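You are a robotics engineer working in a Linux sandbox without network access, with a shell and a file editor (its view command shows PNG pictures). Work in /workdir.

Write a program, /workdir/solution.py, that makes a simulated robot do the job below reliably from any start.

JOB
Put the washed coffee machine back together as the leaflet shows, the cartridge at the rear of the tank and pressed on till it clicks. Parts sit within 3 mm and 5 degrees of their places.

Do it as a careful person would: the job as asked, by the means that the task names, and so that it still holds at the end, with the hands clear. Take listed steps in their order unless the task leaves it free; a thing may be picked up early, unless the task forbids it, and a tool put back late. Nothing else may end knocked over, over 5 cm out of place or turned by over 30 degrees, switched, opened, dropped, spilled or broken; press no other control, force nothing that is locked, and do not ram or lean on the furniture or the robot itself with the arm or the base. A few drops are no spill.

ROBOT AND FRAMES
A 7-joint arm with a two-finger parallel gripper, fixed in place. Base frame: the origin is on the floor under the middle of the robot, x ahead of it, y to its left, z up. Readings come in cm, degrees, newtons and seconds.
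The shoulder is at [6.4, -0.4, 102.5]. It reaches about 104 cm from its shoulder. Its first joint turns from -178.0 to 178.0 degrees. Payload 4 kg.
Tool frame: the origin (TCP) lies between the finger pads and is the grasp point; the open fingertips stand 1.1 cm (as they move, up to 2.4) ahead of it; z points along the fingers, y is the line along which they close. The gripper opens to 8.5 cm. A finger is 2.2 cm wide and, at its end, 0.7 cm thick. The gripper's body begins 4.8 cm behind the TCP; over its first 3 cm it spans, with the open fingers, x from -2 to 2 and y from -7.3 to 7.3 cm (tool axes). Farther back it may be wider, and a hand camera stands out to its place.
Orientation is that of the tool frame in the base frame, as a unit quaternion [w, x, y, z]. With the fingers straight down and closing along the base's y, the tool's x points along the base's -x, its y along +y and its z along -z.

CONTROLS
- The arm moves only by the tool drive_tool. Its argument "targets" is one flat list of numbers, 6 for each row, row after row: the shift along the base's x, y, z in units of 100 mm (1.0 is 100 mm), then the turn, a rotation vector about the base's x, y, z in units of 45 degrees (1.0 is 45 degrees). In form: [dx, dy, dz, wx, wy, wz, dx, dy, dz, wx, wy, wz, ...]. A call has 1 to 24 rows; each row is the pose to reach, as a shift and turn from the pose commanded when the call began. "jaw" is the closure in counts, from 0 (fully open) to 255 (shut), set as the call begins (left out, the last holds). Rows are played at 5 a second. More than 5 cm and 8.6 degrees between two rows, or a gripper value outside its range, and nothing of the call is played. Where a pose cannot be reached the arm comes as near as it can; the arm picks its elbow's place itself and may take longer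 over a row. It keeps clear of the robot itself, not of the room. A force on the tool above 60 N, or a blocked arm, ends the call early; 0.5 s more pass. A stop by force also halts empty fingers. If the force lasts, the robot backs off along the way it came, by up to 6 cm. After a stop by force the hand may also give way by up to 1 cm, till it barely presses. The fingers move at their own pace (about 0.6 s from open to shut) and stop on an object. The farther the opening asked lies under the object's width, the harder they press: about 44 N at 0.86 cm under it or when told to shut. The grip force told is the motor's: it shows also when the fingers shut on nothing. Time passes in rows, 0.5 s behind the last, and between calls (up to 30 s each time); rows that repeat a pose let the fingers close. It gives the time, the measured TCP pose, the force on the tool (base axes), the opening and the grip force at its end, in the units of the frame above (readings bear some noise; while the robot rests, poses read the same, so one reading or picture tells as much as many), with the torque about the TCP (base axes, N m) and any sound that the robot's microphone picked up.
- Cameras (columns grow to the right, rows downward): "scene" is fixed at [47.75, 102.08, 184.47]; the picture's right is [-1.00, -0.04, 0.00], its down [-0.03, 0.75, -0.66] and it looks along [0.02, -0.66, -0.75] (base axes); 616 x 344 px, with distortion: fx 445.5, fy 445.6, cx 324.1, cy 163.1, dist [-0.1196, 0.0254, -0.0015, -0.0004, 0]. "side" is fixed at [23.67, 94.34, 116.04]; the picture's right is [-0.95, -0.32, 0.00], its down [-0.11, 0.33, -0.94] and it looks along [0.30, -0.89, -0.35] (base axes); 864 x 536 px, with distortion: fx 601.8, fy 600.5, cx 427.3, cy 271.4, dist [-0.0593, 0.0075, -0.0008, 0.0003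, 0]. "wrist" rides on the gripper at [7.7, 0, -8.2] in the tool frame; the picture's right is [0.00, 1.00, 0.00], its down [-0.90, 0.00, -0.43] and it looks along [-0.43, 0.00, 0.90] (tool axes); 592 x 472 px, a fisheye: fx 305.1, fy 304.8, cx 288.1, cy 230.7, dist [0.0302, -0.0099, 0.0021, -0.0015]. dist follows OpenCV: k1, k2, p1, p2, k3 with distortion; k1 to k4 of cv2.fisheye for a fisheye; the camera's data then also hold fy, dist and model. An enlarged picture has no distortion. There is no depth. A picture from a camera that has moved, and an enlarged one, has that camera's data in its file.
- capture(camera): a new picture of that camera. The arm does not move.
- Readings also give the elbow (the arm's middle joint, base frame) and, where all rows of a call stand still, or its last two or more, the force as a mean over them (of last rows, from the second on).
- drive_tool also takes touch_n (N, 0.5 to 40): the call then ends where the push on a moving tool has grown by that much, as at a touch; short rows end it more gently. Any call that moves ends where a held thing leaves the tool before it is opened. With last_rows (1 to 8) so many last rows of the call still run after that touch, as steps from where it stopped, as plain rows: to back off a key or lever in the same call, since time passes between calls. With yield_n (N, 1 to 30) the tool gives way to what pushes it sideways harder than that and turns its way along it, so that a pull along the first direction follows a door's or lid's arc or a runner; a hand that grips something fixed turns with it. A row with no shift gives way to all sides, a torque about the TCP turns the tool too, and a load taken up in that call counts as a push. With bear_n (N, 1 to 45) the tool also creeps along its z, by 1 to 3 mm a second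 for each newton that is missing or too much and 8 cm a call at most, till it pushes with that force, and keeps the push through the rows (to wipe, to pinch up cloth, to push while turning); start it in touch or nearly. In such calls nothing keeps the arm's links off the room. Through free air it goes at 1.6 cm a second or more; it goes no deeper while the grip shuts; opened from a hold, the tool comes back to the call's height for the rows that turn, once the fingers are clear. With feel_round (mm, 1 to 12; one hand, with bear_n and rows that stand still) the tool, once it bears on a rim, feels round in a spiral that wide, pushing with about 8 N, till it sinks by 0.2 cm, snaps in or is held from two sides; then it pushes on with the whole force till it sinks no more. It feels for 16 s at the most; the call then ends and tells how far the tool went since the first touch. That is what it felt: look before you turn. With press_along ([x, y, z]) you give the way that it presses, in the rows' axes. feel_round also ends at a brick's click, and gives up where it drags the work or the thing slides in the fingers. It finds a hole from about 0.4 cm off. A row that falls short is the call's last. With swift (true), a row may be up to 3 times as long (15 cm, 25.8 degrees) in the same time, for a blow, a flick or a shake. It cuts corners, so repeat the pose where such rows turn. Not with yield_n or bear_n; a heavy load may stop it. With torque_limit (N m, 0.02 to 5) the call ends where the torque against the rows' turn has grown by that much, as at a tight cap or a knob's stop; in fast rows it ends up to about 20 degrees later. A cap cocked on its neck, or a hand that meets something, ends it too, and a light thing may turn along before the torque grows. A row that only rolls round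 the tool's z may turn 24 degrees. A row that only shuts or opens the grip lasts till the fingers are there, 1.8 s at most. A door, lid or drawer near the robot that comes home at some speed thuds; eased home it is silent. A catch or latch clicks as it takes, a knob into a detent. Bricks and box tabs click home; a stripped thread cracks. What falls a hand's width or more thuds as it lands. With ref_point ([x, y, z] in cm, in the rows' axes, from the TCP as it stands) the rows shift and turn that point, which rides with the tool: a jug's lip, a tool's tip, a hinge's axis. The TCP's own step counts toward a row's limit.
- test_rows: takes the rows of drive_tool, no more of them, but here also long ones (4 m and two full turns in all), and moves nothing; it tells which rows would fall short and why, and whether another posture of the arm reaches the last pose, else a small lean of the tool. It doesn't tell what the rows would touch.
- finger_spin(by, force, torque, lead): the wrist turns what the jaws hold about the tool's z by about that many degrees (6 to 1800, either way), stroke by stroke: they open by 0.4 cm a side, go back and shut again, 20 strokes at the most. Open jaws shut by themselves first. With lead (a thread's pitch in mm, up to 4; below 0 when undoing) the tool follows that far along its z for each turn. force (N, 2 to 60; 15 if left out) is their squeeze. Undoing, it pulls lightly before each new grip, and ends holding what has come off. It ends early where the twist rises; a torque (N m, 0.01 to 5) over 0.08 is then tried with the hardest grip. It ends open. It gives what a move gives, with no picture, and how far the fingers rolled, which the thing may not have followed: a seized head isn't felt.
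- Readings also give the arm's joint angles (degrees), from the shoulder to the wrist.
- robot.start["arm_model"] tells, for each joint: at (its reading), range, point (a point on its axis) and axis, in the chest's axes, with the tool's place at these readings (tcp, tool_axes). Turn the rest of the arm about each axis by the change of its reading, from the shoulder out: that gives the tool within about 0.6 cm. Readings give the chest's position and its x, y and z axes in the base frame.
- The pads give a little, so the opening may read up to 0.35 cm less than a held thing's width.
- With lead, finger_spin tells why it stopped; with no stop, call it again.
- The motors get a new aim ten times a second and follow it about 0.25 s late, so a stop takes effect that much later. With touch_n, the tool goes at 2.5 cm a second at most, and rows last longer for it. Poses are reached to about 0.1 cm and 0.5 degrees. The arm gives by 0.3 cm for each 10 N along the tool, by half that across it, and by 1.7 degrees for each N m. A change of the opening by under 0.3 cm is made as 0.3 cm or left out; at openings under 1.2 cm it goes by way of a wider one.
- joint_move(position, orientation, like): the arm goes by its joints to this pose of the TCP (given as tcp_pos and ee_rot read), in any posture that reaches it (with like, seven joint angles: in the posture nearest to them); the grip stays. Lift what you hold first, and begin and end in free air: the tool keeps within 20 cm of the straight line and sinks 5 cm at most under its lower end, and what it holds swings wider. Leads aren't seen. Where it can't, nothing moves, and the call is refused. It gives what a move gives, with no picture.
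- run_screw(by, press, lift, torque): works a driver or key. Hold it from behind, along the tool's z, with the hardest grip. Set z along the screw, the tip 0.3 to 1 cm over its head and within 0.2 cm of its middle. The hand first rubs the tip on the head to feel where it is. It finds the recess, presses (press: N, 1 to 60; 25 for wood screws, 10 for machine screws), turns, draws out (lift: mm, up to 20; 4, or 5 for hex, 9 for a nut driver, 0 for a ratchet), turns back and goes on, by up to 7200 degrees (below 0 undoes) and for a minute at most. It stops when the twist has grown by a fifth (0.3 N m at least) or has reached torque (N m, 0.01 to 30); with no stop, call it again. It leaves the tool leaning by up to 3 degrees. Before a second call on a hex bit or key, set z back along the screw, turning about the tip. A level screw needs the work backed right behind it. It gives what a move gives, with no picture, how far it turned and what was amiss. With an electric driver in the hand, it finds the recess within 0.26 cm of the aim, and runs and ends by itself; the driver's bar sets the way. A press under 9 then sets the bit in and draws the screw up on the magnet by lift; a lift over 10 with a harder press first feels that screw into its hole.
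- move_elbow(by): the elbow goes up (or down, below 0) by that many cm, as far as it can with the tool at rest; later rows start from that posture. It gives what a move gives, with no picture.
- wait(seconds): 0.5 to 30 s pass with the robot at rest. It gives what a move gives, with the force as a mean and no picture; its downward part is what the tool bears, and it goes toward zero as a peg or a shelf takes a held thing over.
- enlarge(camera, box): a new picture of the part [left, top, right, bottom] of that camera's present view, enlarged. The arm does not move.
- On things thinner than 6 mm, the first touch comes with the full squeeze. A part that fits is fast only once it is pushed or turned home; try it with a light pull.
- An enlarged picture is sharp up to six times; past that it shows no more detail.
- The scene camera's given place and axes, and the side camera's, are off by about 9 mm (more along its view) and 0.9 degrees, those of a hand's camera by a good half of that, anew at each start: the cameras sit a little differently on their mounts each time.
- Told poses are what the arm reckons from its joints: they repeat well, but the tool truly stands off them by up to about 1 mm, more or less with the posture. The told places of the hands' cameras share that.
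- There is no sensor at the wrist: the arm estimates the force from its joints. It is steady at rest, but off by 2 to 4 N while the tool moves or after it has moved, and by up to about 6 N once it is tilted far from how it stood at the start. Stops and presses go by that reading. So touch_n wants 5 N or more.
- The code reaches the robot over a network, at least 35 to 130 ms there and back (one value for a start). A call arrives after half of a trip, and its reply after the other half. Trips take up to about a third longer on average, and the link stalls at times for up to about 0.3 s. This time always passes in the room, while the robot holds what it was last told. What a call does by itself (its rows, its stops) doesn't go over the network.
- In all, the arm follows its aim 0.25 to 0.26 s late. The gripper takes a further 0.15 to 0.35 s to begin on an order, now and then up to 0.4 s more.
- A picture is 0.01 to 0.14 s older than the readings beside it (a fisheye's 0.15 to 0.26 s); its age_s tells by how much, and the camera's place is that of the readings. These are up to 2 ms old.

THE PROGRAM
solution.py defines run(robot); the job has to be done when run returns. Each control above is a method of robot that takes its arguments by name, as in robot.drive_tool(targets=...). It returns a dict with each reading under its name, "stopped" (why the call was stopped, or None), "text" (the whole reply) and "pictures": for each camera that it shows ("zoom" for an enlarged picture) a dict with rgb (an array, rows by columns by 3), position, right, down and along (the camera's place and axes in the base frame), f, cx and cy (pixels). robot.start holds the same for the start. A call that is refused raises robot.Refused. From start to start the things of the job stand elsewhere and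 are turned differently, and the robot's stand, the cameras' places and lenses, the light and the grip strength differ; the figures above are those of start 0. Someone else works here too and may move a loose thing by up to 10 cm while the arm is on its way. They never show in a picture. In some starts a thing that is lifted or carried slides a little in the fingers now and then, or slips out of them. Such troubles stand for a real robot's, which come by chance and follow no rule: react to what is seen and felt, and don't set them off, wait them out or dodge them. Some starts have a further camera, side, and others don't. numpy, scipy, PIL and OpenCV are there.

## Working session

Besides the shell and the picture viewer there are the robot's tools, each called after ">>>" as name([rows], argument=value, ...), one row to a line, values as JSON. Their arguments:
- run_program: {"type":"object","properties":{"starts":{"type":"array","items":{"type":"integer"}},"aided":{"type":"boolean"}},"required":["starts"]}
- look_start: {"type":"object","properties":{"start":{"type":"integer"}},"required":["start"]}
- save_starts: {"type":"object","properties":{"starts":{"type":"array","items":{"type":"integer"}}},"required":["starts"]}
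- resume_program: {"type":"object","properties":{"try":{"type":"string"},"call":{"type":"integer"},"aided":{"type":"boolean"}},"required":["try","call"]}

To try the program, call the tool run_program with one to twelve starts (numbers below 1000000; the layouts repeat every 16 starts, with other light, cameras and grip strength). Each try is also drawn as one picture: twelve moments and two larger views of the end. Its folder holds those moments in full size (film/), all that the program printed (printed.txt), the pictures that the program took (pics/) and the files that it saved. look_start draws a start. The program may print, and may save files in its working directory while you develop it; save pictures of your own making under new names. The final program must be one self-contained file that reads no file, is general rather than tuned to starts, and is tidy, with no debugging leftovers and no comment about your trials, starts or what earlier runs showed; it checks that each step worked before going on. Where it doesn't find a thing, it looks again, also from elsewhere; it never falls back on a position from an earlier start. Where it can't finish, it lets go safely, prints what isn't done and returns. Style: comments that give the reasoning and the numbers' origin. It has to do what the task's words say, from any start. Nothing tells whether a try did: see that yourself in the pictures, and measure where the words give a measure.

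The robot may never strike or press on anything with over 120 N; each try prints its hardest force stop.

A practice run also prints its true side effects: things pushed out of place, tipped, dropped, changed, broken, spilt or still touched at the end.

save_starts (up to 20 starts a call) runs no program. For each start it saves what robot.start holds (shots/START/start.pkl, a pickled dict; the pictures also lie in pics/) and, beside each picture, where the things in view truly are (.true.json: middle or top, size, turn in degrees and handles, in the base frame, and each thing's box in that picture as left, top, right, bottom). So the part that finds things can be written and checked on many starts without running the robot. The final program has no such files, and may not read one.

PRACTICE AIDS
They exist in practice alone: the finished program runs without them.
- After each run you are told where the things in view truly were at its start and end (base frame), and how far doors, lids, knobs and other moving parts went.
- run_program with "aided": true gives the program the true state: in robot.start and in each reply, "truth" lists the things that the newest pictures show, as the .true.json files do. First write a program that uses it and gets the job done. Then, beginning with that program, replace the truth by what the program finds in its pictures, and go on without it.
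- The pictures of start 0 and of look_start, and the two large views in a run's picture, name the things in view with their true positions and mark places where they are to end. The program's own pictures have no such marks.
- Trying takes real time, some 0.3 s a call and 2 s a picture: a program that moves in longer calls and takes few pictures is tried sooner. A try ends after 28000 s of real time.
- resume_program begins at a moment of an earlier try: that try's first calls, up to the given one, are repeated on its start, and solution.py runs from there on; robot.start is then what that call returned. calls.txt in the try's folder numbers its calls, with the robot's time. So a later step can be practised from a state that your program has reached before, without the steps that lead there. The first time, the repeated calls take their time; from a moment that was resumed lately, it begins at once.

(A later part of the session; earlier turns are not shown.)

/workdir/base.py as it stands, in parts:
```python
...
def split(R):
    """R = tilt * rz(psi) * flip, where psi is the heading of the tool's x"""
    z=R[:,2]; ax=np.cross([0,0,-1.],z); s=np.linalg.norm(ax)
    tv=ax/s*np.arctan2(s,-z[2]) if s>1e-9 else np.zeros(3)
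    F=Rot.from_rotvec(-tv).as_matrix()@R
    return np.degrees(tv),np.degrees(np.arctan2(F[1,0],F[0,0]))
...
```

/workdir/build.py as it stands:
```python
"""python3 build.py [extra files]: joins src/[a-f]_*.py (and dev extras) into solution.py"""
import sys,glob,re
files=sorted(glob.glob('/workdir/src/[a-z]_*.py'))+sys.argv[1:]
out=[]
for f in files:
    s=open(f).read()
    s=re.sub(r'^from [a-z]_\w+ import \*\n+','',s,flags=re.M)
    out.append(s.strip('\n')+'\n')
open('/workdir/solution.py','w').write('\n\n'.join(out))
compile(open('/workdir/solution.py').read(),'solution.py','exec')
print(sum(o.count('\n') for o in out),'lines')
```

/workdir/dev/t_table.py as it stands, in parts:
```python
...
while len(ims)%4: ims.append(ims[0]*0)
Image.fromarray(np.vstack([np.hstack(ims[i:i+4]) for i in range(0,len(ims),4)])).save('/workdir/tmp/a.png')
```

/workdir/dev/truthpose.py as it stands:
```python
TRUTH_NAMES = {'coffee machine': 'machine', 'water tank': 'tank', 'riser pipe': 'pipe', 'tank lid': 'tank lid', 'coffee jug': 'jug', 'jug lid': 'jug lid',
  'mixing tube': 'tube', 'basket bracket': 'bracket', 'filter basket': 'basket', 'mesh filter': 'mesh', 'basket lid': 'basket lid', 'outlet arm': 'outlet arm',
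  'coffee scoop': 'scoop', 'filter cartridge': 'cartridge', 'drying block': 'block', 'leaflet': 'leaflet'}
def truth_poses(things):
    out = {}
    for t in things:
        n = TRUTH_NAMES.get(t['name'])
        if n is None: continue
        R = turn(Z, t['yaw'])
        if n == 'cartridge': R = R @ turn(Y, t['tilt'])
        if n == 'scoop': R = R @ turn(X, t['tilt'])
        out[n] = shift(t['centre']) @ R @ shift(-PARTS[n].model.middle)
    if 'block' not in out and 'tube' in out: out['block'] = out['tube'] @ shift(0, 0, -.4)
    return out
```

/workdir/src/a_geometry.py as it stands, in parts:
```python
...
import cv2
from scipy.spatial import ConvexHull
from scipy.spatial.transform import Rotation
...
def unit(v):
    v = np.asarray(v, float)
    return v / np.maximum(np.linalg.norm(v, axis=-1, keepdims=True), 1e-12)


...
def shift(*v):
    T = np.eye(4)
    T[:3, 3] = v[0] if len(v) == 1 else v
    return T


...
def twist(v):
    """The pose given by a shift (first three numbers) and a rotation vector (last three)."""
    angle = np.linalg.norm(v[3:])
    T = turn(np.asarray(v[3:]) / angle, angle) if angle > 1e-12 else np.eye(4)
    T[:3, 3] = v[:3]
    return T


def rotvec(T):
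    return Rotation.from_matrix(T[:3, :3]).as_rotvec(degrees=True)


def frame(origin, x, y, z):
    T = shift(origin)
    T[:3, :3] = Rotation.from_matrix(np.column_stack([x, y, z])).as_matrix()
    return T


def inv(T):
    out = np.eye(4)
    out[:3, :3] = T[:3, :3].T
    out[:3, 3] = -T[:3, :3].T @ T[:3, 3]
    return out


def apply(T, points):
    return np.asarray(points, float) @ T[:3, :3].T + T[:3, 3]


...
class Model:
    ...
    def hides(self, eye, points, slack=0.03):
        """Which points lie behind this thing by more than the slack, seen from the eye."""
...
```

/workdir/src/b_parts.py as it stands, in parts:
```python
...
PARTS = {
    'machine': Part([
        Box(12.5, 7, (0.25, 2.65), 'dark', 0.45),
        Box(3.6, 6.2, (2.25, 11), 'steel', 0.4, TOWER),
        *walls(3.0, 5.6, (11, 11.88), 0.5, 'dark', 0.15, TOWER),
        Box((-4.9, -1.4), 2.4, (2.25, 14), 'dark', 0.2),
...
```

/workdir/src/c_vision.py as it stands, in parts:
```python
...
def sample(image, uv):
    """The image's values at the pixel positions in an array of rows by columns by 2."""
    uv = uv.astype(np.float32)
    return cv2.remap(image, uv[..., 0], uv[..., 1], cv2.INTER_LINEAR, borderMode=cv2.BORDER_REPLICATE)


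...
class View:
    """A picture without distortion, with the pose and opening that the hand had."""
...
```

>>> run_program(starts=[0,3,5,6,7,8,9,12], aided=true)

```text
start 0: the program ran to its end; ended at 111 s after 55 calls; force stops 0; side effects: none; picture: runs/010_start0/film.png
truly, at the start (base frame, cm): coffee machine middle [64.1, 0.5, 82.5], turned -98.0 degrees; water tank middle [76.9, 21.0, 79.0], turned -115.0 degrees; riser pipe middle [48.5, 34.5, 80.2], turned -90.0 degrees; tank lid middle [66.4, 38.0, 75.2], turned -22.0 degrees; coffee jug middle [72.1, -21.6, 78.0], turned -87.0 degrees; jug lid middle [70.1, -44.0, 75.1], turned -160.0 degrees; mixing tube middle [48.5, 27.5, 78.6], turned -90.0 degrees; basket bracket middle [44.3, -12.1, 75.4], turned 141.0 degrees; filter basket middle [46.5, -34.7, 77.0], turned 117.0 degrees; mesh filter middle [60.3, -22.6, 76.3], turned 79.0 degrees; basket lid middle [59.0, -33.5, 75.8], turned -90.0 degrees; outlet arm middle [48.2, 7.6, 75.2], turned 88.0 degrees; coffee scoop middle [53.7, 46.4, 74.9], turned -43.0 degrees; filter cartridge middle [57.3, 23.6, 75.3], turned 75.0 degrees; drying block middle [48.5, 27.5, 75.6], turned -90.0 degrees
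truly, at the end (base frame, cm): coffee machine middle [71.8, 3.0, 82.5], turned -98.0 degrees; water tank middle [76.9, 21.0, 79.0], turned -115.0 degrees; riser pipe middle [48.5, 34.5, 80.2], turned -90.0 degrees; tank lid middle [66.4, 38.0, 75.2], turned -22.0 degrees; coffee jug middle [72.1, -21.6, 78.0], turned -87.0 degrees; jug lid middle [70.1, -44.0, 75.1], turned -160.0 degrees; mixing tube middle [48.5, 27.5, 78.6], turned -90.0 degrees; basket bracket middle [44.3, -12.1, 75.4], turned 141.0 degrees; filter basket middle [46.5, -34.7, 77.0], turned 117.0 degrees; mesh filter middle [60.3, -22.6, 76.3], turned 79.0 degrees; basket lid middle [59.0, -33.5, 75.8], turned -90.0 degrees; outlet arm middle [48.2, 7.6, 75.2], turned 88.0 degrees; coffee scoop middle [53.7, 46.4, 74.9], turned -43.0 degrees; filter cartridge middle [57.3, 23.6, 75.3], turned 75.0 degrees; drying block middle [48.5, 27.5, 75.6], turned -90.0 degrees
truly, parts that move: microwave start button slides from 0 (shut) to 2 (open) mm: -0 at the start, -0 to -0 on the way, -0 at the end

start 3: the program ran to its end; ended at 113 s after 57 calls; force stops 0; side effects: none; picture: runs/010_start3/film.png
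truly, at the start (base frame, cm): coffee machine middle [69.2, 29.6, 82.5], turned -41.0 degrees; water tank middle [58.2, 47.9, 79.0], turned -60.0 degrees; riser pipe middle [29.5, 34.4, 80.2], turned -49.0 degrees; tank lid middle [47.3, 55.0, 75.2], turned -109.0 degrees; coffee jug middle [86.3, 11.6, 78.0], turned -52.0 degrees; jug lid middle [98.2, 5.9, 75.1], turned 136.0 degrees; mixing tube middle [34.2, 29.2, 78.6], turned -49.0 degrees; basket bracket middle [60.1, 4.7, 75.4], turned -45.0 degrees; filter basket middle [71.7, -7.2, 77.0], turned -40.0 degrees; mesh filter middle [67.1, 11.3, 76.3], turned -46.0 degrees; basket lid middle [88.8, -10.7, 75.8], turned -68.0 degrees; outlet arm middle [52.6, 21.8, 75.2], turned -41.0 degrees; coffee scoop middle [47.2, 11.9, 74.9], turned -31.0 degrees; filter cartridge middle [46.2, 39.3, 75.3], turned 59.0 degrees; drying block middle [34.2, 29.2, 75.6], turned -49.0 degrees
truly, at the end (base frame, cm): coffee machine middle [69.2, 29.6, 82.5], turned -41.0 degrees; water tank middle [58.2, 47.9, 79.0], turned -60.0 degrees; riser pipe middle [29.5, 34.4, 80.2], turned -49.0 degrees; tank lid middle [47.3, 55.0, 75.2], turned -109.0 degrees; coffee jug middle [86.3, 11.6, 78.0], turned -52.0 degrees; jug lid middle [98.2, 5.9, 75.1], turned 136.0 degrees; mixing tube middle [34.2, 29.2, 78.6], turned -49.0 degrees; basket bracket middle [60.1, 4.7, 75.4], turned -45.0 degrees; filter basket middle [71.7, -7.2, 77.0], turned -40.0 degrees; mesh filter middle [67.1, 11.3, 76.3], turned -46.0 degrees; basket lid middle [88.8, -10.7, 75.8], turned -68.0 degrees; outlet arm middle [52.6, 21.8, 75.2], turned -41.0 degrees; coffee scoop middle [47.2, 11.9, 74.9], turned -31.0 degrees; filter cartridge middle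 [46.2, 39.3, 75.3], turned 59.0 degrees; drying block middle [34.2, 29.2, 75.6], turned -49.0 degrees
truly, parts that move: microwave start button slides from 0 (shut) to 2 (open) mm: -0 at the start, -0 to -0 on the way, -0 at the end

start 5: the program ran to its end; ended at 105 s after 54 calls; force stops 0; side effects: none; picture: runs/010_start5/film.png
truly, at the start (base frame, cm): coffee machine middle [54.5, 1.5, 82.5], turned -90.0 degrees; water tank middle [61.8, 20.2, 79.0], turned 82.0 degrees; riser pipe middle [36.3, 34.7, 80.2], turned -93.0 degrees; tank lid middle [68.9, 32.3, 75.2], turned 2.0 degrees; coffee jug middle [62.4, -20.2, 78.0], turned -93.0 degrees; jug lid middle [62.5, -33.7, 75.1], turned -101.0 degrees; mixing tube middle [36.0, 27.7, 78.6], turned -93.0 degrees; basket bracket middle [41.3, -12.5, 75.4], turned -87.0 degrees; filter basket middle [37.2, -38.5, 77.0], turned 11.0 degrees; mesh filter middle [67.1, -47.3, 76.3], turned -128.0 degrees; basket lid middle [49.9, -28.6, 75.8], turned -77.0 degrees; outlet arm middle [37.9, 6.5, 75.2], turned -15.0 degrees; coffee scoop middle [66.6, 3.0, 74.9], turned 23.0 degrees; filter cartridge middle [46.9, 23.0, 75.3], turned 79.0 degrees; drying block middle [36.0, 27.7, 75.6], turned -93.0 degrees
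truly, at the end (base frame, cm): coffee machine middle [54.5, 1.5, 82.5], turned -90.0 degrees; water tank middle [61.8, 20.2, 79.0], turned 82.0 degrees; riser pipe middle [36.3, 34.7, 80.2], turned -93.0 degrees; tank lid middle [68.9, 32.3, 75.2], turned 2.0 degrees; coffee jug middle [62.4, -20.2, 78.0], turned -93.0 degrees; jug lid middle [62.5, -33.7, 75.1], turned -101.0 degrees; mixing tube middle [36.0, 27.7, 78.6], turned -93.0 degrees; basket bracket middle [41.3, -12.5, 75.4], turned -87.0 degrees; filter basket middle [37.2, -38.5, 77.0], turned 11.0 degrees; mesh filter middle [67.1, -47.3, 76.3], turned -128.0 degrees; basket lid middle [49.9, -28.6, 75.8], turned -77.0 degrees; outlet arm middle [37.9, 6.5, 75.2], turned -15.0 degrees; coffee scoop middle [66.6, 3.0, 74.9], turned 23.0 degrees; filter cartridge middle [46.9, 23.0, 75.3], turned 79.0 degrees; drying block middle [36.0, 27.7, 75.6], turned -93.0 degrees
truly, parts that move: microwave start button slides from 0 (shut) to 2 (open) mm: -0 at the start, -0 to -0 on the way, -0 at the end

start 6: the program ran to its end; ended at 94 s after 53 calls; force stops 0; side effects: none; picture: runs/010_start6/film.png
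truly, at the start (base frame, cm): coffee machine middle [67.3, 10.4, 82.5], turned 92.0 degrees; water tank middle [83.9, 12.6, 79.0], turned -13.0 degrees; riser pipe middle [49.9, 41.8, 80.2], turned -96.0 degrees; tank lid middle [86.4, 30.0, 75.2], turned -83.0 degrees; coffee jug middle [75.8, -11.3, 78.0], turned -78.0 degrees; jug lid middle [67.5, -42.5, 75.1], turned -105.0 degrees; mixing tube middle [49.2, 34.8, 78.6], turned -96.0 degrees; basket bracket middle [54.0, -11.6, 75.4], turned -92.0 degrees; filter basket middle [49.6, -31.3, 77.0], turned 144.0 degrees; mesh filter middle [64.2, -9.7, 76.3], turned 85.0 degrees; basket lid middle [67.5, -25.7, 75.8], turned 170.0 degrees; outlet arm middle [51.5, 10.4, 75.2], turned -134.0 degrees; coffee scoop middle [54.0, 20.8, 74.9], turned -62.0 degrees; filter cartridge middle [64.7, 35.7, 75.3], turned 75.0 degrees
truly, at the end (base frame, cm): coffee machine middle [71.4, 14.8, 82.5], turned 100.0 degrees; water tank middle [83.9, 12.6, 79.0], turned -13.0 degrees; riser pipe middle [49.9, 41.8, 80.2], turned -96.0 degrees; tank lid middle [86.4, 30.0, 75.2], turned -83.0 degrees; coffee jug middle [75.8, -11.3, 78.0], turned -78.0 degrees; jug lid middle [67.5, -42.5, 75.1], turned -105.0 degrees; mixing tube middle [49.2, 34.8, 78.6], turned -96.0 degrees; basket bracket middle [54.0, -11.6, 75.4], turned -92.0 degrees; filter basket middle [49.6, -31.3, 77.0], turned 144.0 degrees; mesh filter middle [64.2, -9.7, 76.3], turned 85.0 degrees; basket lid middle [67.5, -25.7, 75.8], turned 170.0 degrees; outlet arm middle [51.5, 10.4, 75.2], turned -134.0 degrees; coffee scoop middle [54.0, 20.8, 74.9], turned -62.0 degrees; filter cartridge middle [64.7, 35.7, 75.3], turned 75.0 degrees; drying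 block middle [49.2, 34.8, 75.6], turned -96.0 degrees
survey short [ 51.2  43.6 113.9] [ 55.3  31.8 115.8] [-16.  62. -46.] None
calib short [ 61.9  21.1 106.3] [ 60.   17.9 105.7] [-26.  97.   1.] None
tank lid short [78.3 27.8 89. ] [75.4 26.2 89.9] [ -1.  56. -12.] None
cartridge short [59.5 32.8 88.2] [58.8 31.5 89.4] [-0. 51. -2.] None
pipe short [46.  37.3 94.7] [44.7 33.4 95. ] [ 2. 52.  9.] None

start 7: the program ran to its end; ended at 102 s after 54 calls; force stops 0; side effects: none; picture: runs/010_start7/film.png
truly, at the start (base frame, cm): coffee machine middle [50.3, 38.7, 82.5], turned -34.0 degrees; water tank middle [40.1, 59.4, 79.0], turned -155.0 degrees; riser pipe middle [15.1, 52.1, 80.2], turned -46.0 degrees; tank lid middle [27.6, 74.7, 75.2], turned 67.0 degrees; coffee jug middle [75.7, 29.1, 78.0], turned -43.0 degrees; jug lid middle [87.2, 16.7, 75.1], turned 92.0 degrees; mixing tube middle [20.0, 47.0, 78.6], turned -46.0 degrees; basket bracket middle [47.7, 16.2, 75.4], turned -49.0 degrees; filter basket middle [57.8, 2.3, 77.0], turned 85.0 degrees; mesh filter middle [64.9, 22.6, 76.3], turned 127.0 degrees; basket lid middle [74.7, 7.5, 75.8], turned -110.0 degrees; outlet arm middle [31.0, 27.3, 75.2], turned 137.0 degrees; coffee scoop middle [33.8, 31.9, 74.9], turned -133.0 degrees; filter cartridge middle [21.9, 58.7, 75.3], turned -112.0 degrees; drying block middle [20.0, 47.0, 75.6], turned -46.0 degrees
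truly, at the end (base frame, cm): coffee machine middle [54.9, 42.0, 82.5], turned -37.0 degrees; water tank middle [40.1, 59.4, 79.0], turned -155.0 degrees; riser pipe middle [15.1, 52.1, 80.2], turned -46.0 degrees; tank lid middle [27.6, 74.7, 75.2], turned 67.0 degrees; coffee jug middle [75.7, 29.1, 78.0], turned -43.0 degrees; jug lid middle [87.2, 16.7, 75.1], turned 92.0 degrees; mixing tube middle [20.0, 47.0, 78.6], turned -46.0 degrees; basket bracket middle [47.7, 16.2, 75.4], turned -49.0 degrees; filter basket middle [57.8, 2.3, 77.0], turned 85.0 degrees; mesh filter middle [64.9, 22.6, 76.3], turned 127.0 degrees; basket lid middle [74.7, 7.5, 75.8], turned -110.0 degrees; outlet arm middle [31.0, 27.3, 75.2], turned 137.0 degrees; coffee scoop middle [33.8, 31.9, 74.9], turned -133.0 degrees; filter cartridge middle [21.9, 58.7, 75.3], turned -112.0 degrees; drying block middle [20.0, 47.0, 75.6], turned -46.0 degrees
truly, parts that move: microwave start button slides from 0 (shut) to 2 (open) mm: -0 at the start, -0 to -0 on the way, -0 at the end

start 8: the program ran to its end; ended at 112 s after 56 calls; force stops 0; side effects: none; picture: runs/010_start8/film.png
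truly, at the start (base frame, cm): coffee machine middle [61.1, 0.8, 82.5], turned -74.0 degrees; water tank middle [59.5, 23.9, 79.0], turned -176.0 degrees; riser pipe middle [44.8, 22.8, 80.2], turned -85.0 degrees; tank lid middle [75.7, 34.5, 75.2], turned -146.0 degrees; coffee jug middle [65.9, -22.5, 78.0], turned -94.0 degrees; jug lid middle [66.0, -35.0, 75.1], turned -90.0 degrees; mixing tube middle [45.4, 15.9, 78.6], turned -85.0 degrees; basket bracket middle [42.3, -3.2, 75.4], turned -91.0 degrees; filter basket middle [38.8, -26.5, 77.0], turned 29.0 degrees; mesh filter middle [61.4, -49.7, 76.3], turned 155.0 degrees; basket lid middle [53.1, -37.1, 75.8], turned -68.0 degrees; outlet arm middle [51.2, 44.0, 75.2], turned 120.0 degrees; coffee scoop middle [38.9, 39.9, 74.9], turned 151.0 degrees; filter cartridge middle [40.4, 33.2, 75.3], turned -104.0 degrees; drying block middle [45.4, 15.9, 75.6], turned -85.0 degrees
truly, at the end (base frame, cm): coffee machine middle [61.1, 0.8, 82.5], turned -74.0 degrees; water tank middle [59.5, 23.9, 79.0], turned -176.0 degrees; riser pipe middle [44.8, 22.8, 80.2], turned -85.0 degrees; tank lid middle [75.7, 34.5, 75.2], turned -146.0 degrees; coffee jug middle [65.9, -22.5, 78.0], turned -94.0 degrees; jug lid middle [66.0, -35.0, 75.1], turned -90.0 degrees; mixing tube middle [45.4, 15.9, 78.6], turned -85.0 degrees; basket bracket middle [42.3, -3.2, 75.4], turned -91.0 degrees; filter basket middle [38.8, -26.5, 77.0], turned 29.0 degrees; mesh filter middle [61.4, -49.7, 76.3], turned 155.0 degrees; basket lid middle [53.1, -37.1, 75.8], turned -68.0 degrees; outlet arm middle [51.2, 44.0, 75.2], turned 120.0 degrees; coffee scoop middle [38.9, 39.9, 74.9], turned 151.0 degrees; filter cartridge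 middle [40.4, 33.2, 75.3], turned -104.0 degrees; drying block middle [45.4, 15.9, 75.6], turned -85.0 degrees

start 9: the program ran to its end; ended at 100 s after 54 calls; force stops 0; side effects: none; picture: runs/010_start9/film.png
truly, at the start (base frame, cm): coffee machine middle [64.0, 2.1, 82.5], turned -80.0 degrees; water tank middle [63.4, 24.7, 79.0], turned 97.0 degrees; riser pipe middle [51.1, 34.0, 80.2], turned -89.0 degrees; tank lid middle [62.8, 35.5, 75.2], turned -61.0 degrees; coffee jug middle [72.3, -24.5, 78.0], turned 74.0 degrees; jug lid middle [52.4, -46.1, 75.1], turned -46.0 degrees; mixing tube middle [51.2, 27.0, 78.6], turned -89.0 degrees; basket bracket middle [47.6, -12.8, 75.4], turned -91.0 degrees; filter basket middle [46.1, -28.9, 77.0], turned -10.0 degrees; mesh filter middle [48.2, 7.4, 76.3], turned 147.0 degrees; basket lid middle [59.3, -30.9, 75.8], turned 94.0 degrees; outlet arm middle [42.8, 36.7, 75.2], turned 92.0 degrees; coffee scoop middle [76.3, 25.1, 74.9], turned 96.0 degrees; filter cartridge middle [61.1, 47.0, 75.3], turned -154.0 degrees
truly, at the end (base frame, cm): coffee machine middle [64.0, 2.1, 82.5], turned -80.0 degrees; water tank middle [63.4, 24.7, 79.0], turned 97.0 degrees; riser pipe middle [51.1, 34.0, 80.2], turned -89.0 degrees; tank lid middle [62.8, 35.5, 75.2], turned -61.0 degrees; coffee jug middle [72.3, -24.5, 78.0], turned 74.0 degrees; jug lid middle [52.4, -46.1, 75.1], turned -46.0 degrees; mixing tube middle [51.2, 27.0, 78.6], turned -89.0 degrees; basket bracket middle [47.6, -12.8, 75.4], turned -91.0 degrees; filter basket middle [46.1, -28.9, 77.0], turned -10.0 degrees; mesh filter middle [48.2, 7.4, 76.3], turned 147.0 degrees; basket lid middle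 [59.3, -30.9, 75.8], turned 94.0 degrees; outlet arm middle [42.8, 36.7, 75.2], turned 92.0 degrees; coffee scoop middle [76.3, 25.1, 74.9], turned 96.0 degrees; filter cartridge middle [61.1, 47.0, 75.3], turned -154.0 degrees; drying block middle [51.2, 27.0, 75.6], turned -89.0 degrees; microwave start button middle [65.9, 76.0, 95.9], slid to -0.0 (shut 0.0, open 0.2)
truly, parts that move: microwave start button slides from 0 (shut) to 2 (open) mm: -0 at the start, -0 to -0 on the way, -0 at the end
survey short [ 57.3  22.9 118.5] [ 57.3  21.9 118.6] [ -3.  97. -15.] None
survey short [ 50.7  41.1 116.9] [ 57.1  22.5 118.6] [-10.  83. -38.] None

start 12: the program ran to its end; ended at 98 s after 54 calls; force stops 0; side effects: none; picture: runs/010_start12/film.png
truly, at the start (base frame, cm): coffee machine middle [67.9, 17.8, 82.5], turned -89.0 degrees; water tank middle [74.8, 36.7, 79.0], turned -98.0 degrees; riser pipe middle [50.2, 52.2, 80.2], turned -85.0 degrees; tank lid middle [65.5, 57.1, 75.2], turned 8.0 degrees; coffee jug middle [76.6, -3.3, 78.0], turned 8.0 degrees; jug lid middle [65.5, -34.3, 75.1], turned -176.0 degrees; mixing tube middle [50.9, 45.2, 78.6], turned -85.0 degrees; basket bracket middle [51.9, -0.4, 75.4], turned -91.0 degrees; filter basket middle [52.3, -19.1, 77.0], turned 108.0 degrees; mesh filter middle [63.0, -0.4, 76.3], turned -95.0 degrees; basket lid middle [72.4, -16.9, 75.8], turned -99.0 degrees; outlet arm middle [51.7, 23.2, 75.2], turned -140.0 degrees; coffee scoop middle [48.4, 35.6, 75.1], turned -166.0 degrees; filter cartridge middle [62.0, 42.1, 75.3], turned 67.0 degrees; drying block middle [50.9, 45.2, 75.6], turned -85.0 degrees
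truly, at the end (base frame, cm): coffee machine middle [67.9, 17.8, 82.5], turned -89.0 degrees; water tank middle [74.8, 36.7, 79.0], turned -98.0 degrees; riser pipe middle [50.2, 52.2, 80.2], turned -85.0 degrees; tank lid middle [65.5, 57.1, 75.2], turned 8.0 degrees; coffee jug middle [76.6, -3.3, 78.0], turned 8.0 degrees; jug lid middle [65.5, -34.3, 75.1], turned -176.0 degrees; mixing tube middle [50.9, 45.2, 78.6], turned -85.0 degrees; basket bracket middle [51.9, -0.4, 75.4], turned -91.0 degrees; filter basket middle [52.3, -19.1, 77.0], turned 108.0 degrees; mesh filter middle [63.0, -0.4, 76.3], turned -95.0 degrees; basket lid middle [72.4, -16.9, 75.8], turned -99.0 degrees; outlet arm middle [51.7, 23.2, 75.2], turned -140.0 degrees; coffee scoop middle [48.4, 35.6, 75.1], turned -166.0 degrees; filter cartridge middle [62.0, 42.1, 75.3], turned 67.0 degrees; drying block middle [50.9, 45.2, 75.6], turned -85.0 degrees
truly, parts that move: microwave start button slides from 0 (shut) to 2 (open) mm: -0 at the start, -0 to -0 on the way, -0 at the end
```

```bash
cd /workdir
head -c 1500 runs/010_start6/calls.txt; echo; python3 - <<'EOF'
import pickle,numpy as np
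for s in (6,9):
    d=pickle.load(open(f'/workdir/runs/010_start{s}/survey.pkl','rb'))
    print(s,pickle.load(open(f'/workdir/shots/{s}/start.pkl','rb'))['joint angles'])
    print([(v['kind'][:5],v['q7'][0],[int(x) for x in v['q7'][1]]) for v in d['views']])
EOF
```

```text
1 5.6 s drive_tool
2 8.6 s drive_tool
3 8.7 s enlarge
4 11.7 s drive_tool
5 11.8 s enlarge
6 14.8 s drive_tool
7 14.8 s enlarge
8 17.8 s drive_tool
9 17.9 s enlarge
10 19.6 s drive_tool
11 19.7 s enlarge
12 23.1 s drive_tool
13 23.4 s enlarge
14 26.4 s drive_tool
15 26.5 s enlarge
16 31.1 s drive_tool
17 31.1 s enlarge
18 36.5 s drive_tool
19 38.3 s drive_tool
20 38.4 s enlarge
21 42.2 s drive_tool
22 42.3 s enlarge
23 47.7 s drive_tool
24 49.3 s drive_tool
25 49.4 s enlarge
26 54.0 s drive_tool
27 54.1 s enlarge
28 57.5 s drive_tool
29 57.5 s enlarge
30 61.0 s drive_tool
31 61.0 s enlarge
32 64.9 s drive_tool
33 65.0 s enlarge
34 67.9 s drive_tool
35 68.0 s enlarge
36 71.0 s drive_tool
37 71.3 s enlarge
38 75.3 s drive_tool
39 75.4 s enlarge
40 79.1 s drive_tool
41 79.2 s enlarge
42 82.3 s drive_tool
43 82.3 s enlarge
44 86.0 s drive_tool
45 86.1 s enlarge
46 88.8 s drive_tool
47 88.9 s enlarge
48 91.7 s drive_tool
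49 91.7 s enlarge
50 93.2 s drive_tool
51 93.3 s enlarge
52 94.3 s drive_tool
53 94.4 s enlarge

6 [125.1, -50.2, 75.2, 93.2, 48.9, 99.2, 132.9]
[('surve', 4.2, [4, 78, 23]), ('surve', -9.6, [0, 100, 2]), ('surve', -10.6, [0, 99, 3]), ('surve', -36.5, [-3, 76, -18]), ('surve', -55.8, [-6, 70, -27]), ('wide', -54.5, [0, 26, 7]), ('calib', -33.8, [0, 76, 0]), ('calib', -20.5, [-49, 37, 2]), ('calib', -97.2, [43, 50, -7]), ('calib', -161.3, [44, 28, -89]), ('calib', -57.7, [-22, 78, -31]), ('baske', -52.6, [2, 40, 9]), ('jug l', -27.6, [1, 58, 6]), ('baske', -53.5, [-2, 49, -10]), ('mesh', -31.3, [6, 42, 27]), ('jug', -36.5, [0, 62, -1]), ('brack', -59.8, [1, 37, 6]), ('tank', -36.7, [-2, 51, -1]), ('outle', -69.2, [0, 37, -4]), ('tank ', -42.7, [-1, 52, -11]), ('scoop', -55.8, [3, 34, 10]), ('cartr', -44.6, [0, 50, -1]), ('tube', -68.5, [-3, 41, -14]), ('block', -65.0, [-3, 48, -12]), ('pipe', -53.4, [-1, 50, -5])]
9 [124.4, -42.4, 78.2, 84.8, 42.4, 101.6, 140.4]
[('surve', 16.7, [8, 79, 35]), ('surve', -3.2, [2, 93, 11]), ('surve', -6.6, [1, 91, 9]), ('surve', -37.1, [-2, 95, -13]), ('surve', -37.9, [-2, 94, -14]), ('wide', -72.0, [2, 30, -5]), ('calib', -29.2, [1, 73, 10]), ('calib', -76.4, [42, 58, 1]), ('calib', -11.7, [-45, 30, 16]), ('calib', -43.4, [-40, 101, -68]), ('calib', -82.6, [6, 85, -105]), ('jug l', 24.1, [-1, 46, -6]), ('baske', 37.3, [1, 36, 8]), ('baske', 29.5, [0, 44, 0]), ('jug', 9.5, [-2, 63, -12]), ('brack', 34.0, [3, 34, 12]), ('mesh', 22.1, [0, 28, 0]), ('scoop', 3.8, [5, 79, -5]), ('tank', 26.4, [2, 56, 9]), ('tube', 18.4, [0, 39, -1]), ('block', 16.1, [0, 46, -1]), ('tank ', 16.1, [0, 51, -2]), ('pipe', 9.1, [-1, 49, -9]), ('outle', 23.4, [2, 40, 8]), ('cartr', 26.6, [2, 56, 12])]
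```

View /workdir/runs/010_start9/film.png

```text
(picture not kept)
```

```bash
cd /workdir
cat >> src/c_vision.py <<'EOF'

    @functools.cached_property
    def light(self):
        """Log brightness makes edges in shade and in light alike; the offset holds the grain down."""
        return np.log(self.rgb.astype(np.float32) / 255 + 0.12)

    def pixels(self, points):
        local = apply(inv(self.pose), points)
        return local[..., :2] / np.maximum(local[..., 2:], 1e-3) * self.f + self.centre

    def scale(self, point):
        """Pixels to a centimetre at that point."""
        return self.f / max(apply(inv(self.pose), point)[2], 1e-3)

    def shows(self, points, bodies=()):
        """Which points are in the picture, and behind neither a finger nor a body (model, pose)."""
        uv = self.pixels(points)
        seen = np.all((uv > 3) & (uv < self.size - 4), 1)
        for model, pose in [(self.fingers, self.tool), *bodies]:
            back = inv(pose)
            seen[seen] = ~model.hides(apply(back, self.pose[:3, 3]), apply(back, points[seen]))
        return seen

    def edges(self, body, others):
        """The body's visible edges, a point every 5 pixels: points and directions in its own frame."""
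        model, pose = body
        middle = apply(pose, model.middle)
        contour = model.contour(apply(inv(pose), self.pose[:3, 3]), max(5 / self.scale(middle), model.reach / 60))
        seen = self.shows(apply(pose, contour['points']), [other for other in others if other is not body])
        return {key: value[seen] for key, value in contour.items()}

    def steps_across(self, uv, normals, reach):
        """The six strongest steps in colour along each normal: where (pixels), and how clear (0 to 1)."""
        offsets = np.arange(-reach, reach + 1.0)
        lines = uv[:, None] + offsets[:, None] * normals[:, None]
        beside = normals[:, None, ::-1] * [-1, 1]
        profile = sum(sample(self.light, lines + k * beside) for k in range(-2, 3)) / 5
        slope = np.linalg.norm(gaussian_filter1d(profile, 0.9, axis=1, order=1), axis=2)
        a, b, c = slope[:, :-2], slope[:, 1:-1], slope[:, 2:]
        peaks = np.where((b > a) & (b >= c), b, 0)
        places = offsets[1:-1] + np.clip(0.5 * (a - c) / np.minimum(a - 2 * b + c, -1e-9), -0.5, 0.5)
        best = np.argsort(-peaks, 1)[:, :6]
        return np.take_along_axis(places, best, 1), np.take_along_axis(peaks, best, 1)


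# ----------------------------------------------------------------------------------------
# Fitting a model's edges to pictures.
# ----------------------------------------------------------------------------------------
# The slope of log brightness, per pixel, at which an edge counts half: twice that of the grain.
FAINT_EDGE = 0.03


def fit(views, bodies, others, give, about, spread=0.5, calibrate=False):
    """Moves the bodies as one till their edges lie on those in the pictures.

    `give` is how far they may be off (cm and degrees, in the frame `about`), and `spread` how
    far from its model edge a picture edge is looked for at first. With `calibrate` the camera's
    mount is corrected too, which takes views from several sides. Returns the motion and the
    share of the model's edges that the pictures bear out."""
    camera = views[0].camera
    # The mount is said to be off by about 0.5 cm and 0.5 degrees.
    weights = 1 / np.maximum(np.r_[give, [0.6 * calibrate] * 6], 1e-4) ** 2
    total, motion, support = np.zeros(12), np.eye(4), 0.0
    for step, width in enumerate(np.geomspace(spread, 0.04, 4 + int(8 * spread ** 0.5 * (1 + calibrate) / 2))):
        moved = [(model, motion @ pose) for model, pose in bodies]
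        if step % 2 == 0:
            edges = [(view, k, view.edges(body, moved + others)) for view in views for k, body in enumerate(moved)]
        rows = [edge_rows(view, moved[k][1], edge, motion @ about, width)
                for view, k, edge in edges if len(edge['points']) > 3]
        if not rows:
            return np.eye(4), 0.0
        slopes, offsets, strength, widths = (np.concatenate(column) for column in zip(*rows))
        clear = strength ** 2 / (strength ** 2 + FAINT_EDGE ** 2)
        change = np.zeros(12)
        for _ in range(4):
            # Each point weighs the steps near it, strong ones more, against having no edge at all.
            nearness = np.exp(-0.5 * ((offsets - (slopes @ change)[:, None]) / widths[:, None]) ** 2)
            belief = clear * (1 + np.minimum(strength / 0.1, 2)) * nearness
            belief /= belief.sum(1, keepdims=True) + 0.15
            # Neighbouring points share their errors, so ten of them count as one.
            weighted = slopes.T / widths ** 2 / 10
            change = np.linalg.solve(weighted * belief.sum(1) @ slopes + np.diag(weights),
                                     weighted @ np.sum(belief * offsets, 1) - weights * total)
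        total += change
        motion = motion @ about @ twist(change[:6]) @ inv(about)
        if calibrate:
            camera.mount = camera.mount @ twist(change[6:])
        support = np.mean(np.max(clear * nearness ** 0.5, 1))
    return motion, float(support)


def edge_rows(view, pose, edge, about, width):
    """For each edge point: how it moves across its edge with the twelve numbers of `fit`, the
    steps found across it (cm) with their strengths, and the width that they are weighed with."""
    points = apply(pose, edge['points'])
    uv = view.pixels(points)
    tangent = unit(view.pixels(points + 0.01 * edge['tangent'] @ pose[:3, :3].T) - uv)
    normals = tangent[:, ::-1] * [-1, 1]
    local = apply(inv(view.pose), points)
    scale = view.f / local[:, 2]
    offsets, strength = view.steps_across(uv, normals, min(int(3 * width * scale.mean()) + 4, 120))
    across = np.column_stack([normals, -np.sum(normals * local[:, :2], 1) / local[:, 2]])
    turned = across @ (inv(about) @ view.pose)[:3, :3].T
    slopes = np.hstack([turned, np.radians(np.cross(apply(inv(about), points), turned)),
                        -across, -np.radians(np.cross(local, across))])
    return slopes, offsets / scale[:, None], strength, np.maximum(width, 1 / scale)
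EOF
sed -i 's/^from scipy.spatial import ConvexHull$/from scipy.ndimage import gaussian_filter1d\nfrom scipy.spatial import ConvexHull/' src/a_geometry.py
cat > dev/data.py <<'EOF'
import sys,pickle,time,glob,os; sys.path.insert(0,'/workdir/src')
from c_vision import *
from PIL import Image
np.set_printoptions(suppress=True,precision=2,linewidth=200)
class Cam: 
    def __init__(s): s.mount=np.eye(4)
def mkview(v,cam):
    t=v['told']; w=View(dict(rgb=v['rgb'],position=t[:3,3],right=t[:3,0],down=t[:3,1],along=t[:3,2],f=v['f'],cx=v['centre'][0],cy=v['centre'][1]),cam,v['tool'],v['opening']); w.kind=v.get('kind'); return w
def load(run):
    d=pickle.load(open(f'/workdir/runs/{run}/survey.pkl','rb')); cam=Cam()
    d['cam']=cam; d['views']=[mkview(v,cam) for v in d['views']]; return d
def draw(view,bodies,others=(),size=480,gamma=.8):
    im=cv2.resize(((view.rgb/255.)**gamma*255).astype(np.uint8),(size,size),interpolation=cv2.INTER_CUBIC); k=size/view.size[0]
    for b in bodies:
        e=view.edges(b,list(bodies)+list(others))
        for (u,v) in (view.pixels(apply(b[1],e['points']))+.5)*k-.5:
            if 0<=u<size-1 and 0<=v<size-1: im[int(round(v)),int(round(u))]=(0,255,0); im[min(int(round(v))+1,size-1),int(round(u))]=(255,0,255)
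    return im
def sheet(ims,cols=4,out='/workdir/tmp/a.png'):
    ims=list(ims)
    while len(ims)%cols: ims.append(ims[0]*0)
    Image.fromarray(np.vstack([np.hstack(ims[i:i+cols]) for i in range(0,len(ims),cols)])).save(out)
RUNS=sorted(r.split('/')[-2] for r in glob.glob('/workdir/runs/*/survey.pkl') if '009_' not in r)
def level(model,pose): return shift(*apply(pose,model.middle)[:2],pose[2,3])
EOF
cat > dev/t_fit.py <<'EOF'
from data import *
rng=np.random.default_rng(0); out={}
for run in RUNS:
    d=load(run); T=d['truth']; m=PARTS['machine'].model
    cal=[v for v in d['views'] if v.kind=='calib']; t=time.time()
    P=T['machine']; M,s=fit(cal[1:],[(m,P)],[],[.5,.5,.5,0,0,2],P,.6,True); P=M@P
    M,s=fit(cal[1:],[(m,P)],[],[.5,.5,.5,0,0,2],P,.1,True); P=M@P
    print(run,'mount',d['cam'].mount[:3,3],rotvec(d['cam'].mount),'machine',P[:3,3]-T['machine'][:3,3],rotvec(P@inv(T['machine']))[2].round(1),round(s,2),round(time.time()-t,1))
    dz=P[2,3]-74; res={'machine':P}; line=''
    for v in d['views']:
        if v.kind in PARTS:
            n=v.kind; model=PARTS[n].model; Q=shift(0,0,dz)@T[n]; A=level(model,Q)
            Q0=A@twist(np.r_[rng.normal(0,.3,2),0,0,0,rng.normal(0,3)])@inv(A)@Q
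            oth=[(PARTS[o].model,T[o]) for o in T if o!=n]
            M,s=fit([v],[(model,Q0)],oth,[.6,.6,.02,.2,.2,6],A,.5); res[n]=M@Q0
            e=apply(res[n],model.middle)-apply(Q,model.middle)
            line+=f"{n}:{e[0]:.2f},{e[1]:.2f},{rotvec(res[n]@inv(Q))[2] if PARTS[n].turns or n=='cartridge' else 0:.0f}|{s:.2f}  "
    print('   ',line); out[run]=(d['cam'].mount,res)
pickle.dump(out,open('/workdir/tmp/fits.pkl','wb'))
EOF
cd dev && python3 t_fit.py
```

```text
010_start0 mount [-0.18 -0.63 -0.26] [-0.94  0.45 -0.36] machine [-0.02  0.12  0.43] 0.3 0.24 0.4
    basket:0.72,0.01,0|0.89  jug lid:0.72,0.23,0|0.88  basket lid:0.67,0.29,0|0.87  mesh:0.65,0.28,0|0.93  bracket:0.55,0.59,1|0.84  jug:0.49,0.70,1|0.80  outlet arm:0.45,0.65,0|0.85  tank:0.36,0.70,0|0.71  cartridge:0.10,0.69,1|0.74  tube:0.12,0.85,0|0.95  block:0.08,0.90,0|0.68  tank lid:0.05,0.83,1|0.84  pipe:-0.62,0.17,0|0.30  scoop:-0.10,0.84,1|0.80  
010_start12 mount [-0.32 -0.15 -0.89] [ 0.05  0.1  -0.11] machine [-0.18  0.19  0.05] 0.3 0.8 0.3
    jug lid:-0.01,0.18,0|0.94  basket:0.01,0.17,0|0.92  basket lid:0.01,0.12,0|0.90  jug:-0.13,0.12,0|0.81  mesh:-0.04,0.17,0|0.88  bracket:0.03,0.17,-0|0.79  outlet arm:0.02,-0.00,0|0.92  tank:0.02,0.12,-0|0.73  scoop:-0.14,0.08,3|0.59  cartridge:-0.14,0.01,0|0.73  tank lid:-0.02,0.11,-0|0.86  tube:-0.05,0.16,0|0.95  block:-0.05,0.16,0|0.74  pipe:0.01,0.13,0|0.96  
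010_start3 mount [-0.29 -0.06 -0.44] [ 0.19 -0.42 -0.55] machine [-0.16 -0.06  0.12] 0.1 0.82 0.3
    basket lid:-0.01,0.16,0|0.87  basket:-0.05,0.12,0|0.90  jug lid:-0.06,0.17,0|0.82  jug:-0.17,0.20,0|0.87  bracket:-0.03,0.05,0|0.85  mesh:0.00,0.11,0|0.90  scoop:0.00,0.15,0|0.80  outlet arm:0.06,0.19,0|0.82  cartridge:-0.13,0.03,0|0.67  tank:-0.02,0.08,0|0.73  tube:-0.07,0.14,0|0.94  block:-0.10,0.11,1|0.69  tank lid:-0.06,0.06,0|0.84  pipe:-0.01,0.15,0|0.96  
010_start5 mount [-0.19 -0.24 -1.11] [-0.88  0.07  0.2 ] machine [-0.06  0.16  0.11] -0.3 0.84 0.3
    basket:0.08,0.06,0|0.87  mesh:0.17,0.02,0|0.90  basket lid:0.16,0.04,0|0.84  jug lid:0.13,0.08,0|0.91  jug:0.13,0.25,-1|0.85  bracket:0.18,0.10,-0|0.81  scoop:0.20,0.12,-0|0.82  outlet arm:0.22,-0.06,-0|0.93  tank:0.18,0.11,-0|0.78  cartridge:0.17,-0.05,-0|0.72  tank lid:0.20,0.18,-1|0.80  tube:-0.24,0.18,0|0.40  block:0.11,0.16,-0|0.79  pipe:0.22,0.18,0|0.97  
010_start6 mount [ 0.09 -0.46 -1.59] [-0.9  -0.36  0.27] machine [-0.4  -0.64 -0.7 ] 3.2 0.25 0.3
    basket:0.64,-0.04,0|0.56  jug lid:0.86,0.04,0|0.45  basket lid:0.82,0.25,0|0.49  mesh:0.70,0.39,0|0.52  jug:0.53,0.22,2|0.62  bracket:0.63,-0.16,2|0.48  tank:0.58,0.55,1|0.46  outlet arm:0.03,0.11,0|0.64  tank lid:0.46,0.50,-0|0.61  scoop:0.27,0.65,1|0.57  cartridge:0.28,0.42,-1|0.57  tube:0.18,0.43,0|0.42  block:0.33,-0.01,0|0.47  pipe:0.35,-0.17,0|0.42  
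010_start7 mount [ 0.22 -0.79  1.55] [ 0.2   0.88 -1.79] machine [-0.17 -0.5  -1.25] -6.6 0.2 0.3
    basket:0.34,-0.31,0|0.43  basket lid:0.55,-0.29,0|0.42  jug lid:0.90,0.08,0|0.46  mesh:0.49,0.11,0|0.43  jug:0.36,0.19,2|0.45  bracket:0.56,0.15,1|0.44  outlet arm:0.08,-0.58,-7|0.30  scoop:0.54,0.29,3|0.63  tank:0.47,0.41,2|0.51  tube:-0.18,-0.73,0|0.21  block:0.08,0.97,2|0.47  cartridge:-0.22,0.91,2|0.53  tank lid:0.56,0.45,2|0.47  pipe:-0.62,0.14,0|0.28  
010_start8 mount [-0.54  0.55 -0.59] [ 0.21 -0.57  0.46] machine [-0.1  -0.14  0.06] -0.2 0.83 0.3
    mesh:0.02,-0.23,0|0.93  basket lid:0.05,-0.20,0|0.92  basket:0.09,-0.13,0|0.96  jug lid:0.09,-0.13,0|0.92  jug:0.10,-0.05,-1|0.85  bracket:0.08,-0.09,0|0.83  tube:0.45,0.02,0|0.40  block:0.07,-0.13,-0|0.76  tank:0.14,-0.04,-0|0.74  tank lid:0.06,-0.09,-0|0.85  pipe:0.06,-0.06,0|0.94  outlet arm:0.17,-0.02,-1|0.74  cartridge:0.23,0.08,-1|0.68  scoop:0.10,-0.09,-0|0.75  
010_start9 mount [-0.17 -0.12 -0.21] [ 0.08  0.77 -0.52] machine [ 0.01 -0.03  0.07] 0.6 0.81 0.3
    jug lid:0.26,-0.12,0|0.92  basket:0.22,-0.11,0|0.93  basket lid:0.21,-0.13,0|0.85  jug:0.20,-0.13,0|0.82  bracket:0.26,-0.11,-0|0.80  mesh:0.15,-0.07,0|0.91  scoop:0.11,-0.03,1|0.80  tank:0.16,0.01,1|0.75  tube:0.16,0.02,0|0.93  block:0.23,0.05,1|0.77  tank lid:0.15,-0.06,-0|0.79  pipe:0.09,0.02,0|0.96  outlet arm:0.21,-0.09,1|0.68  cartridge:0.28,0.03,0|0.71  
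```

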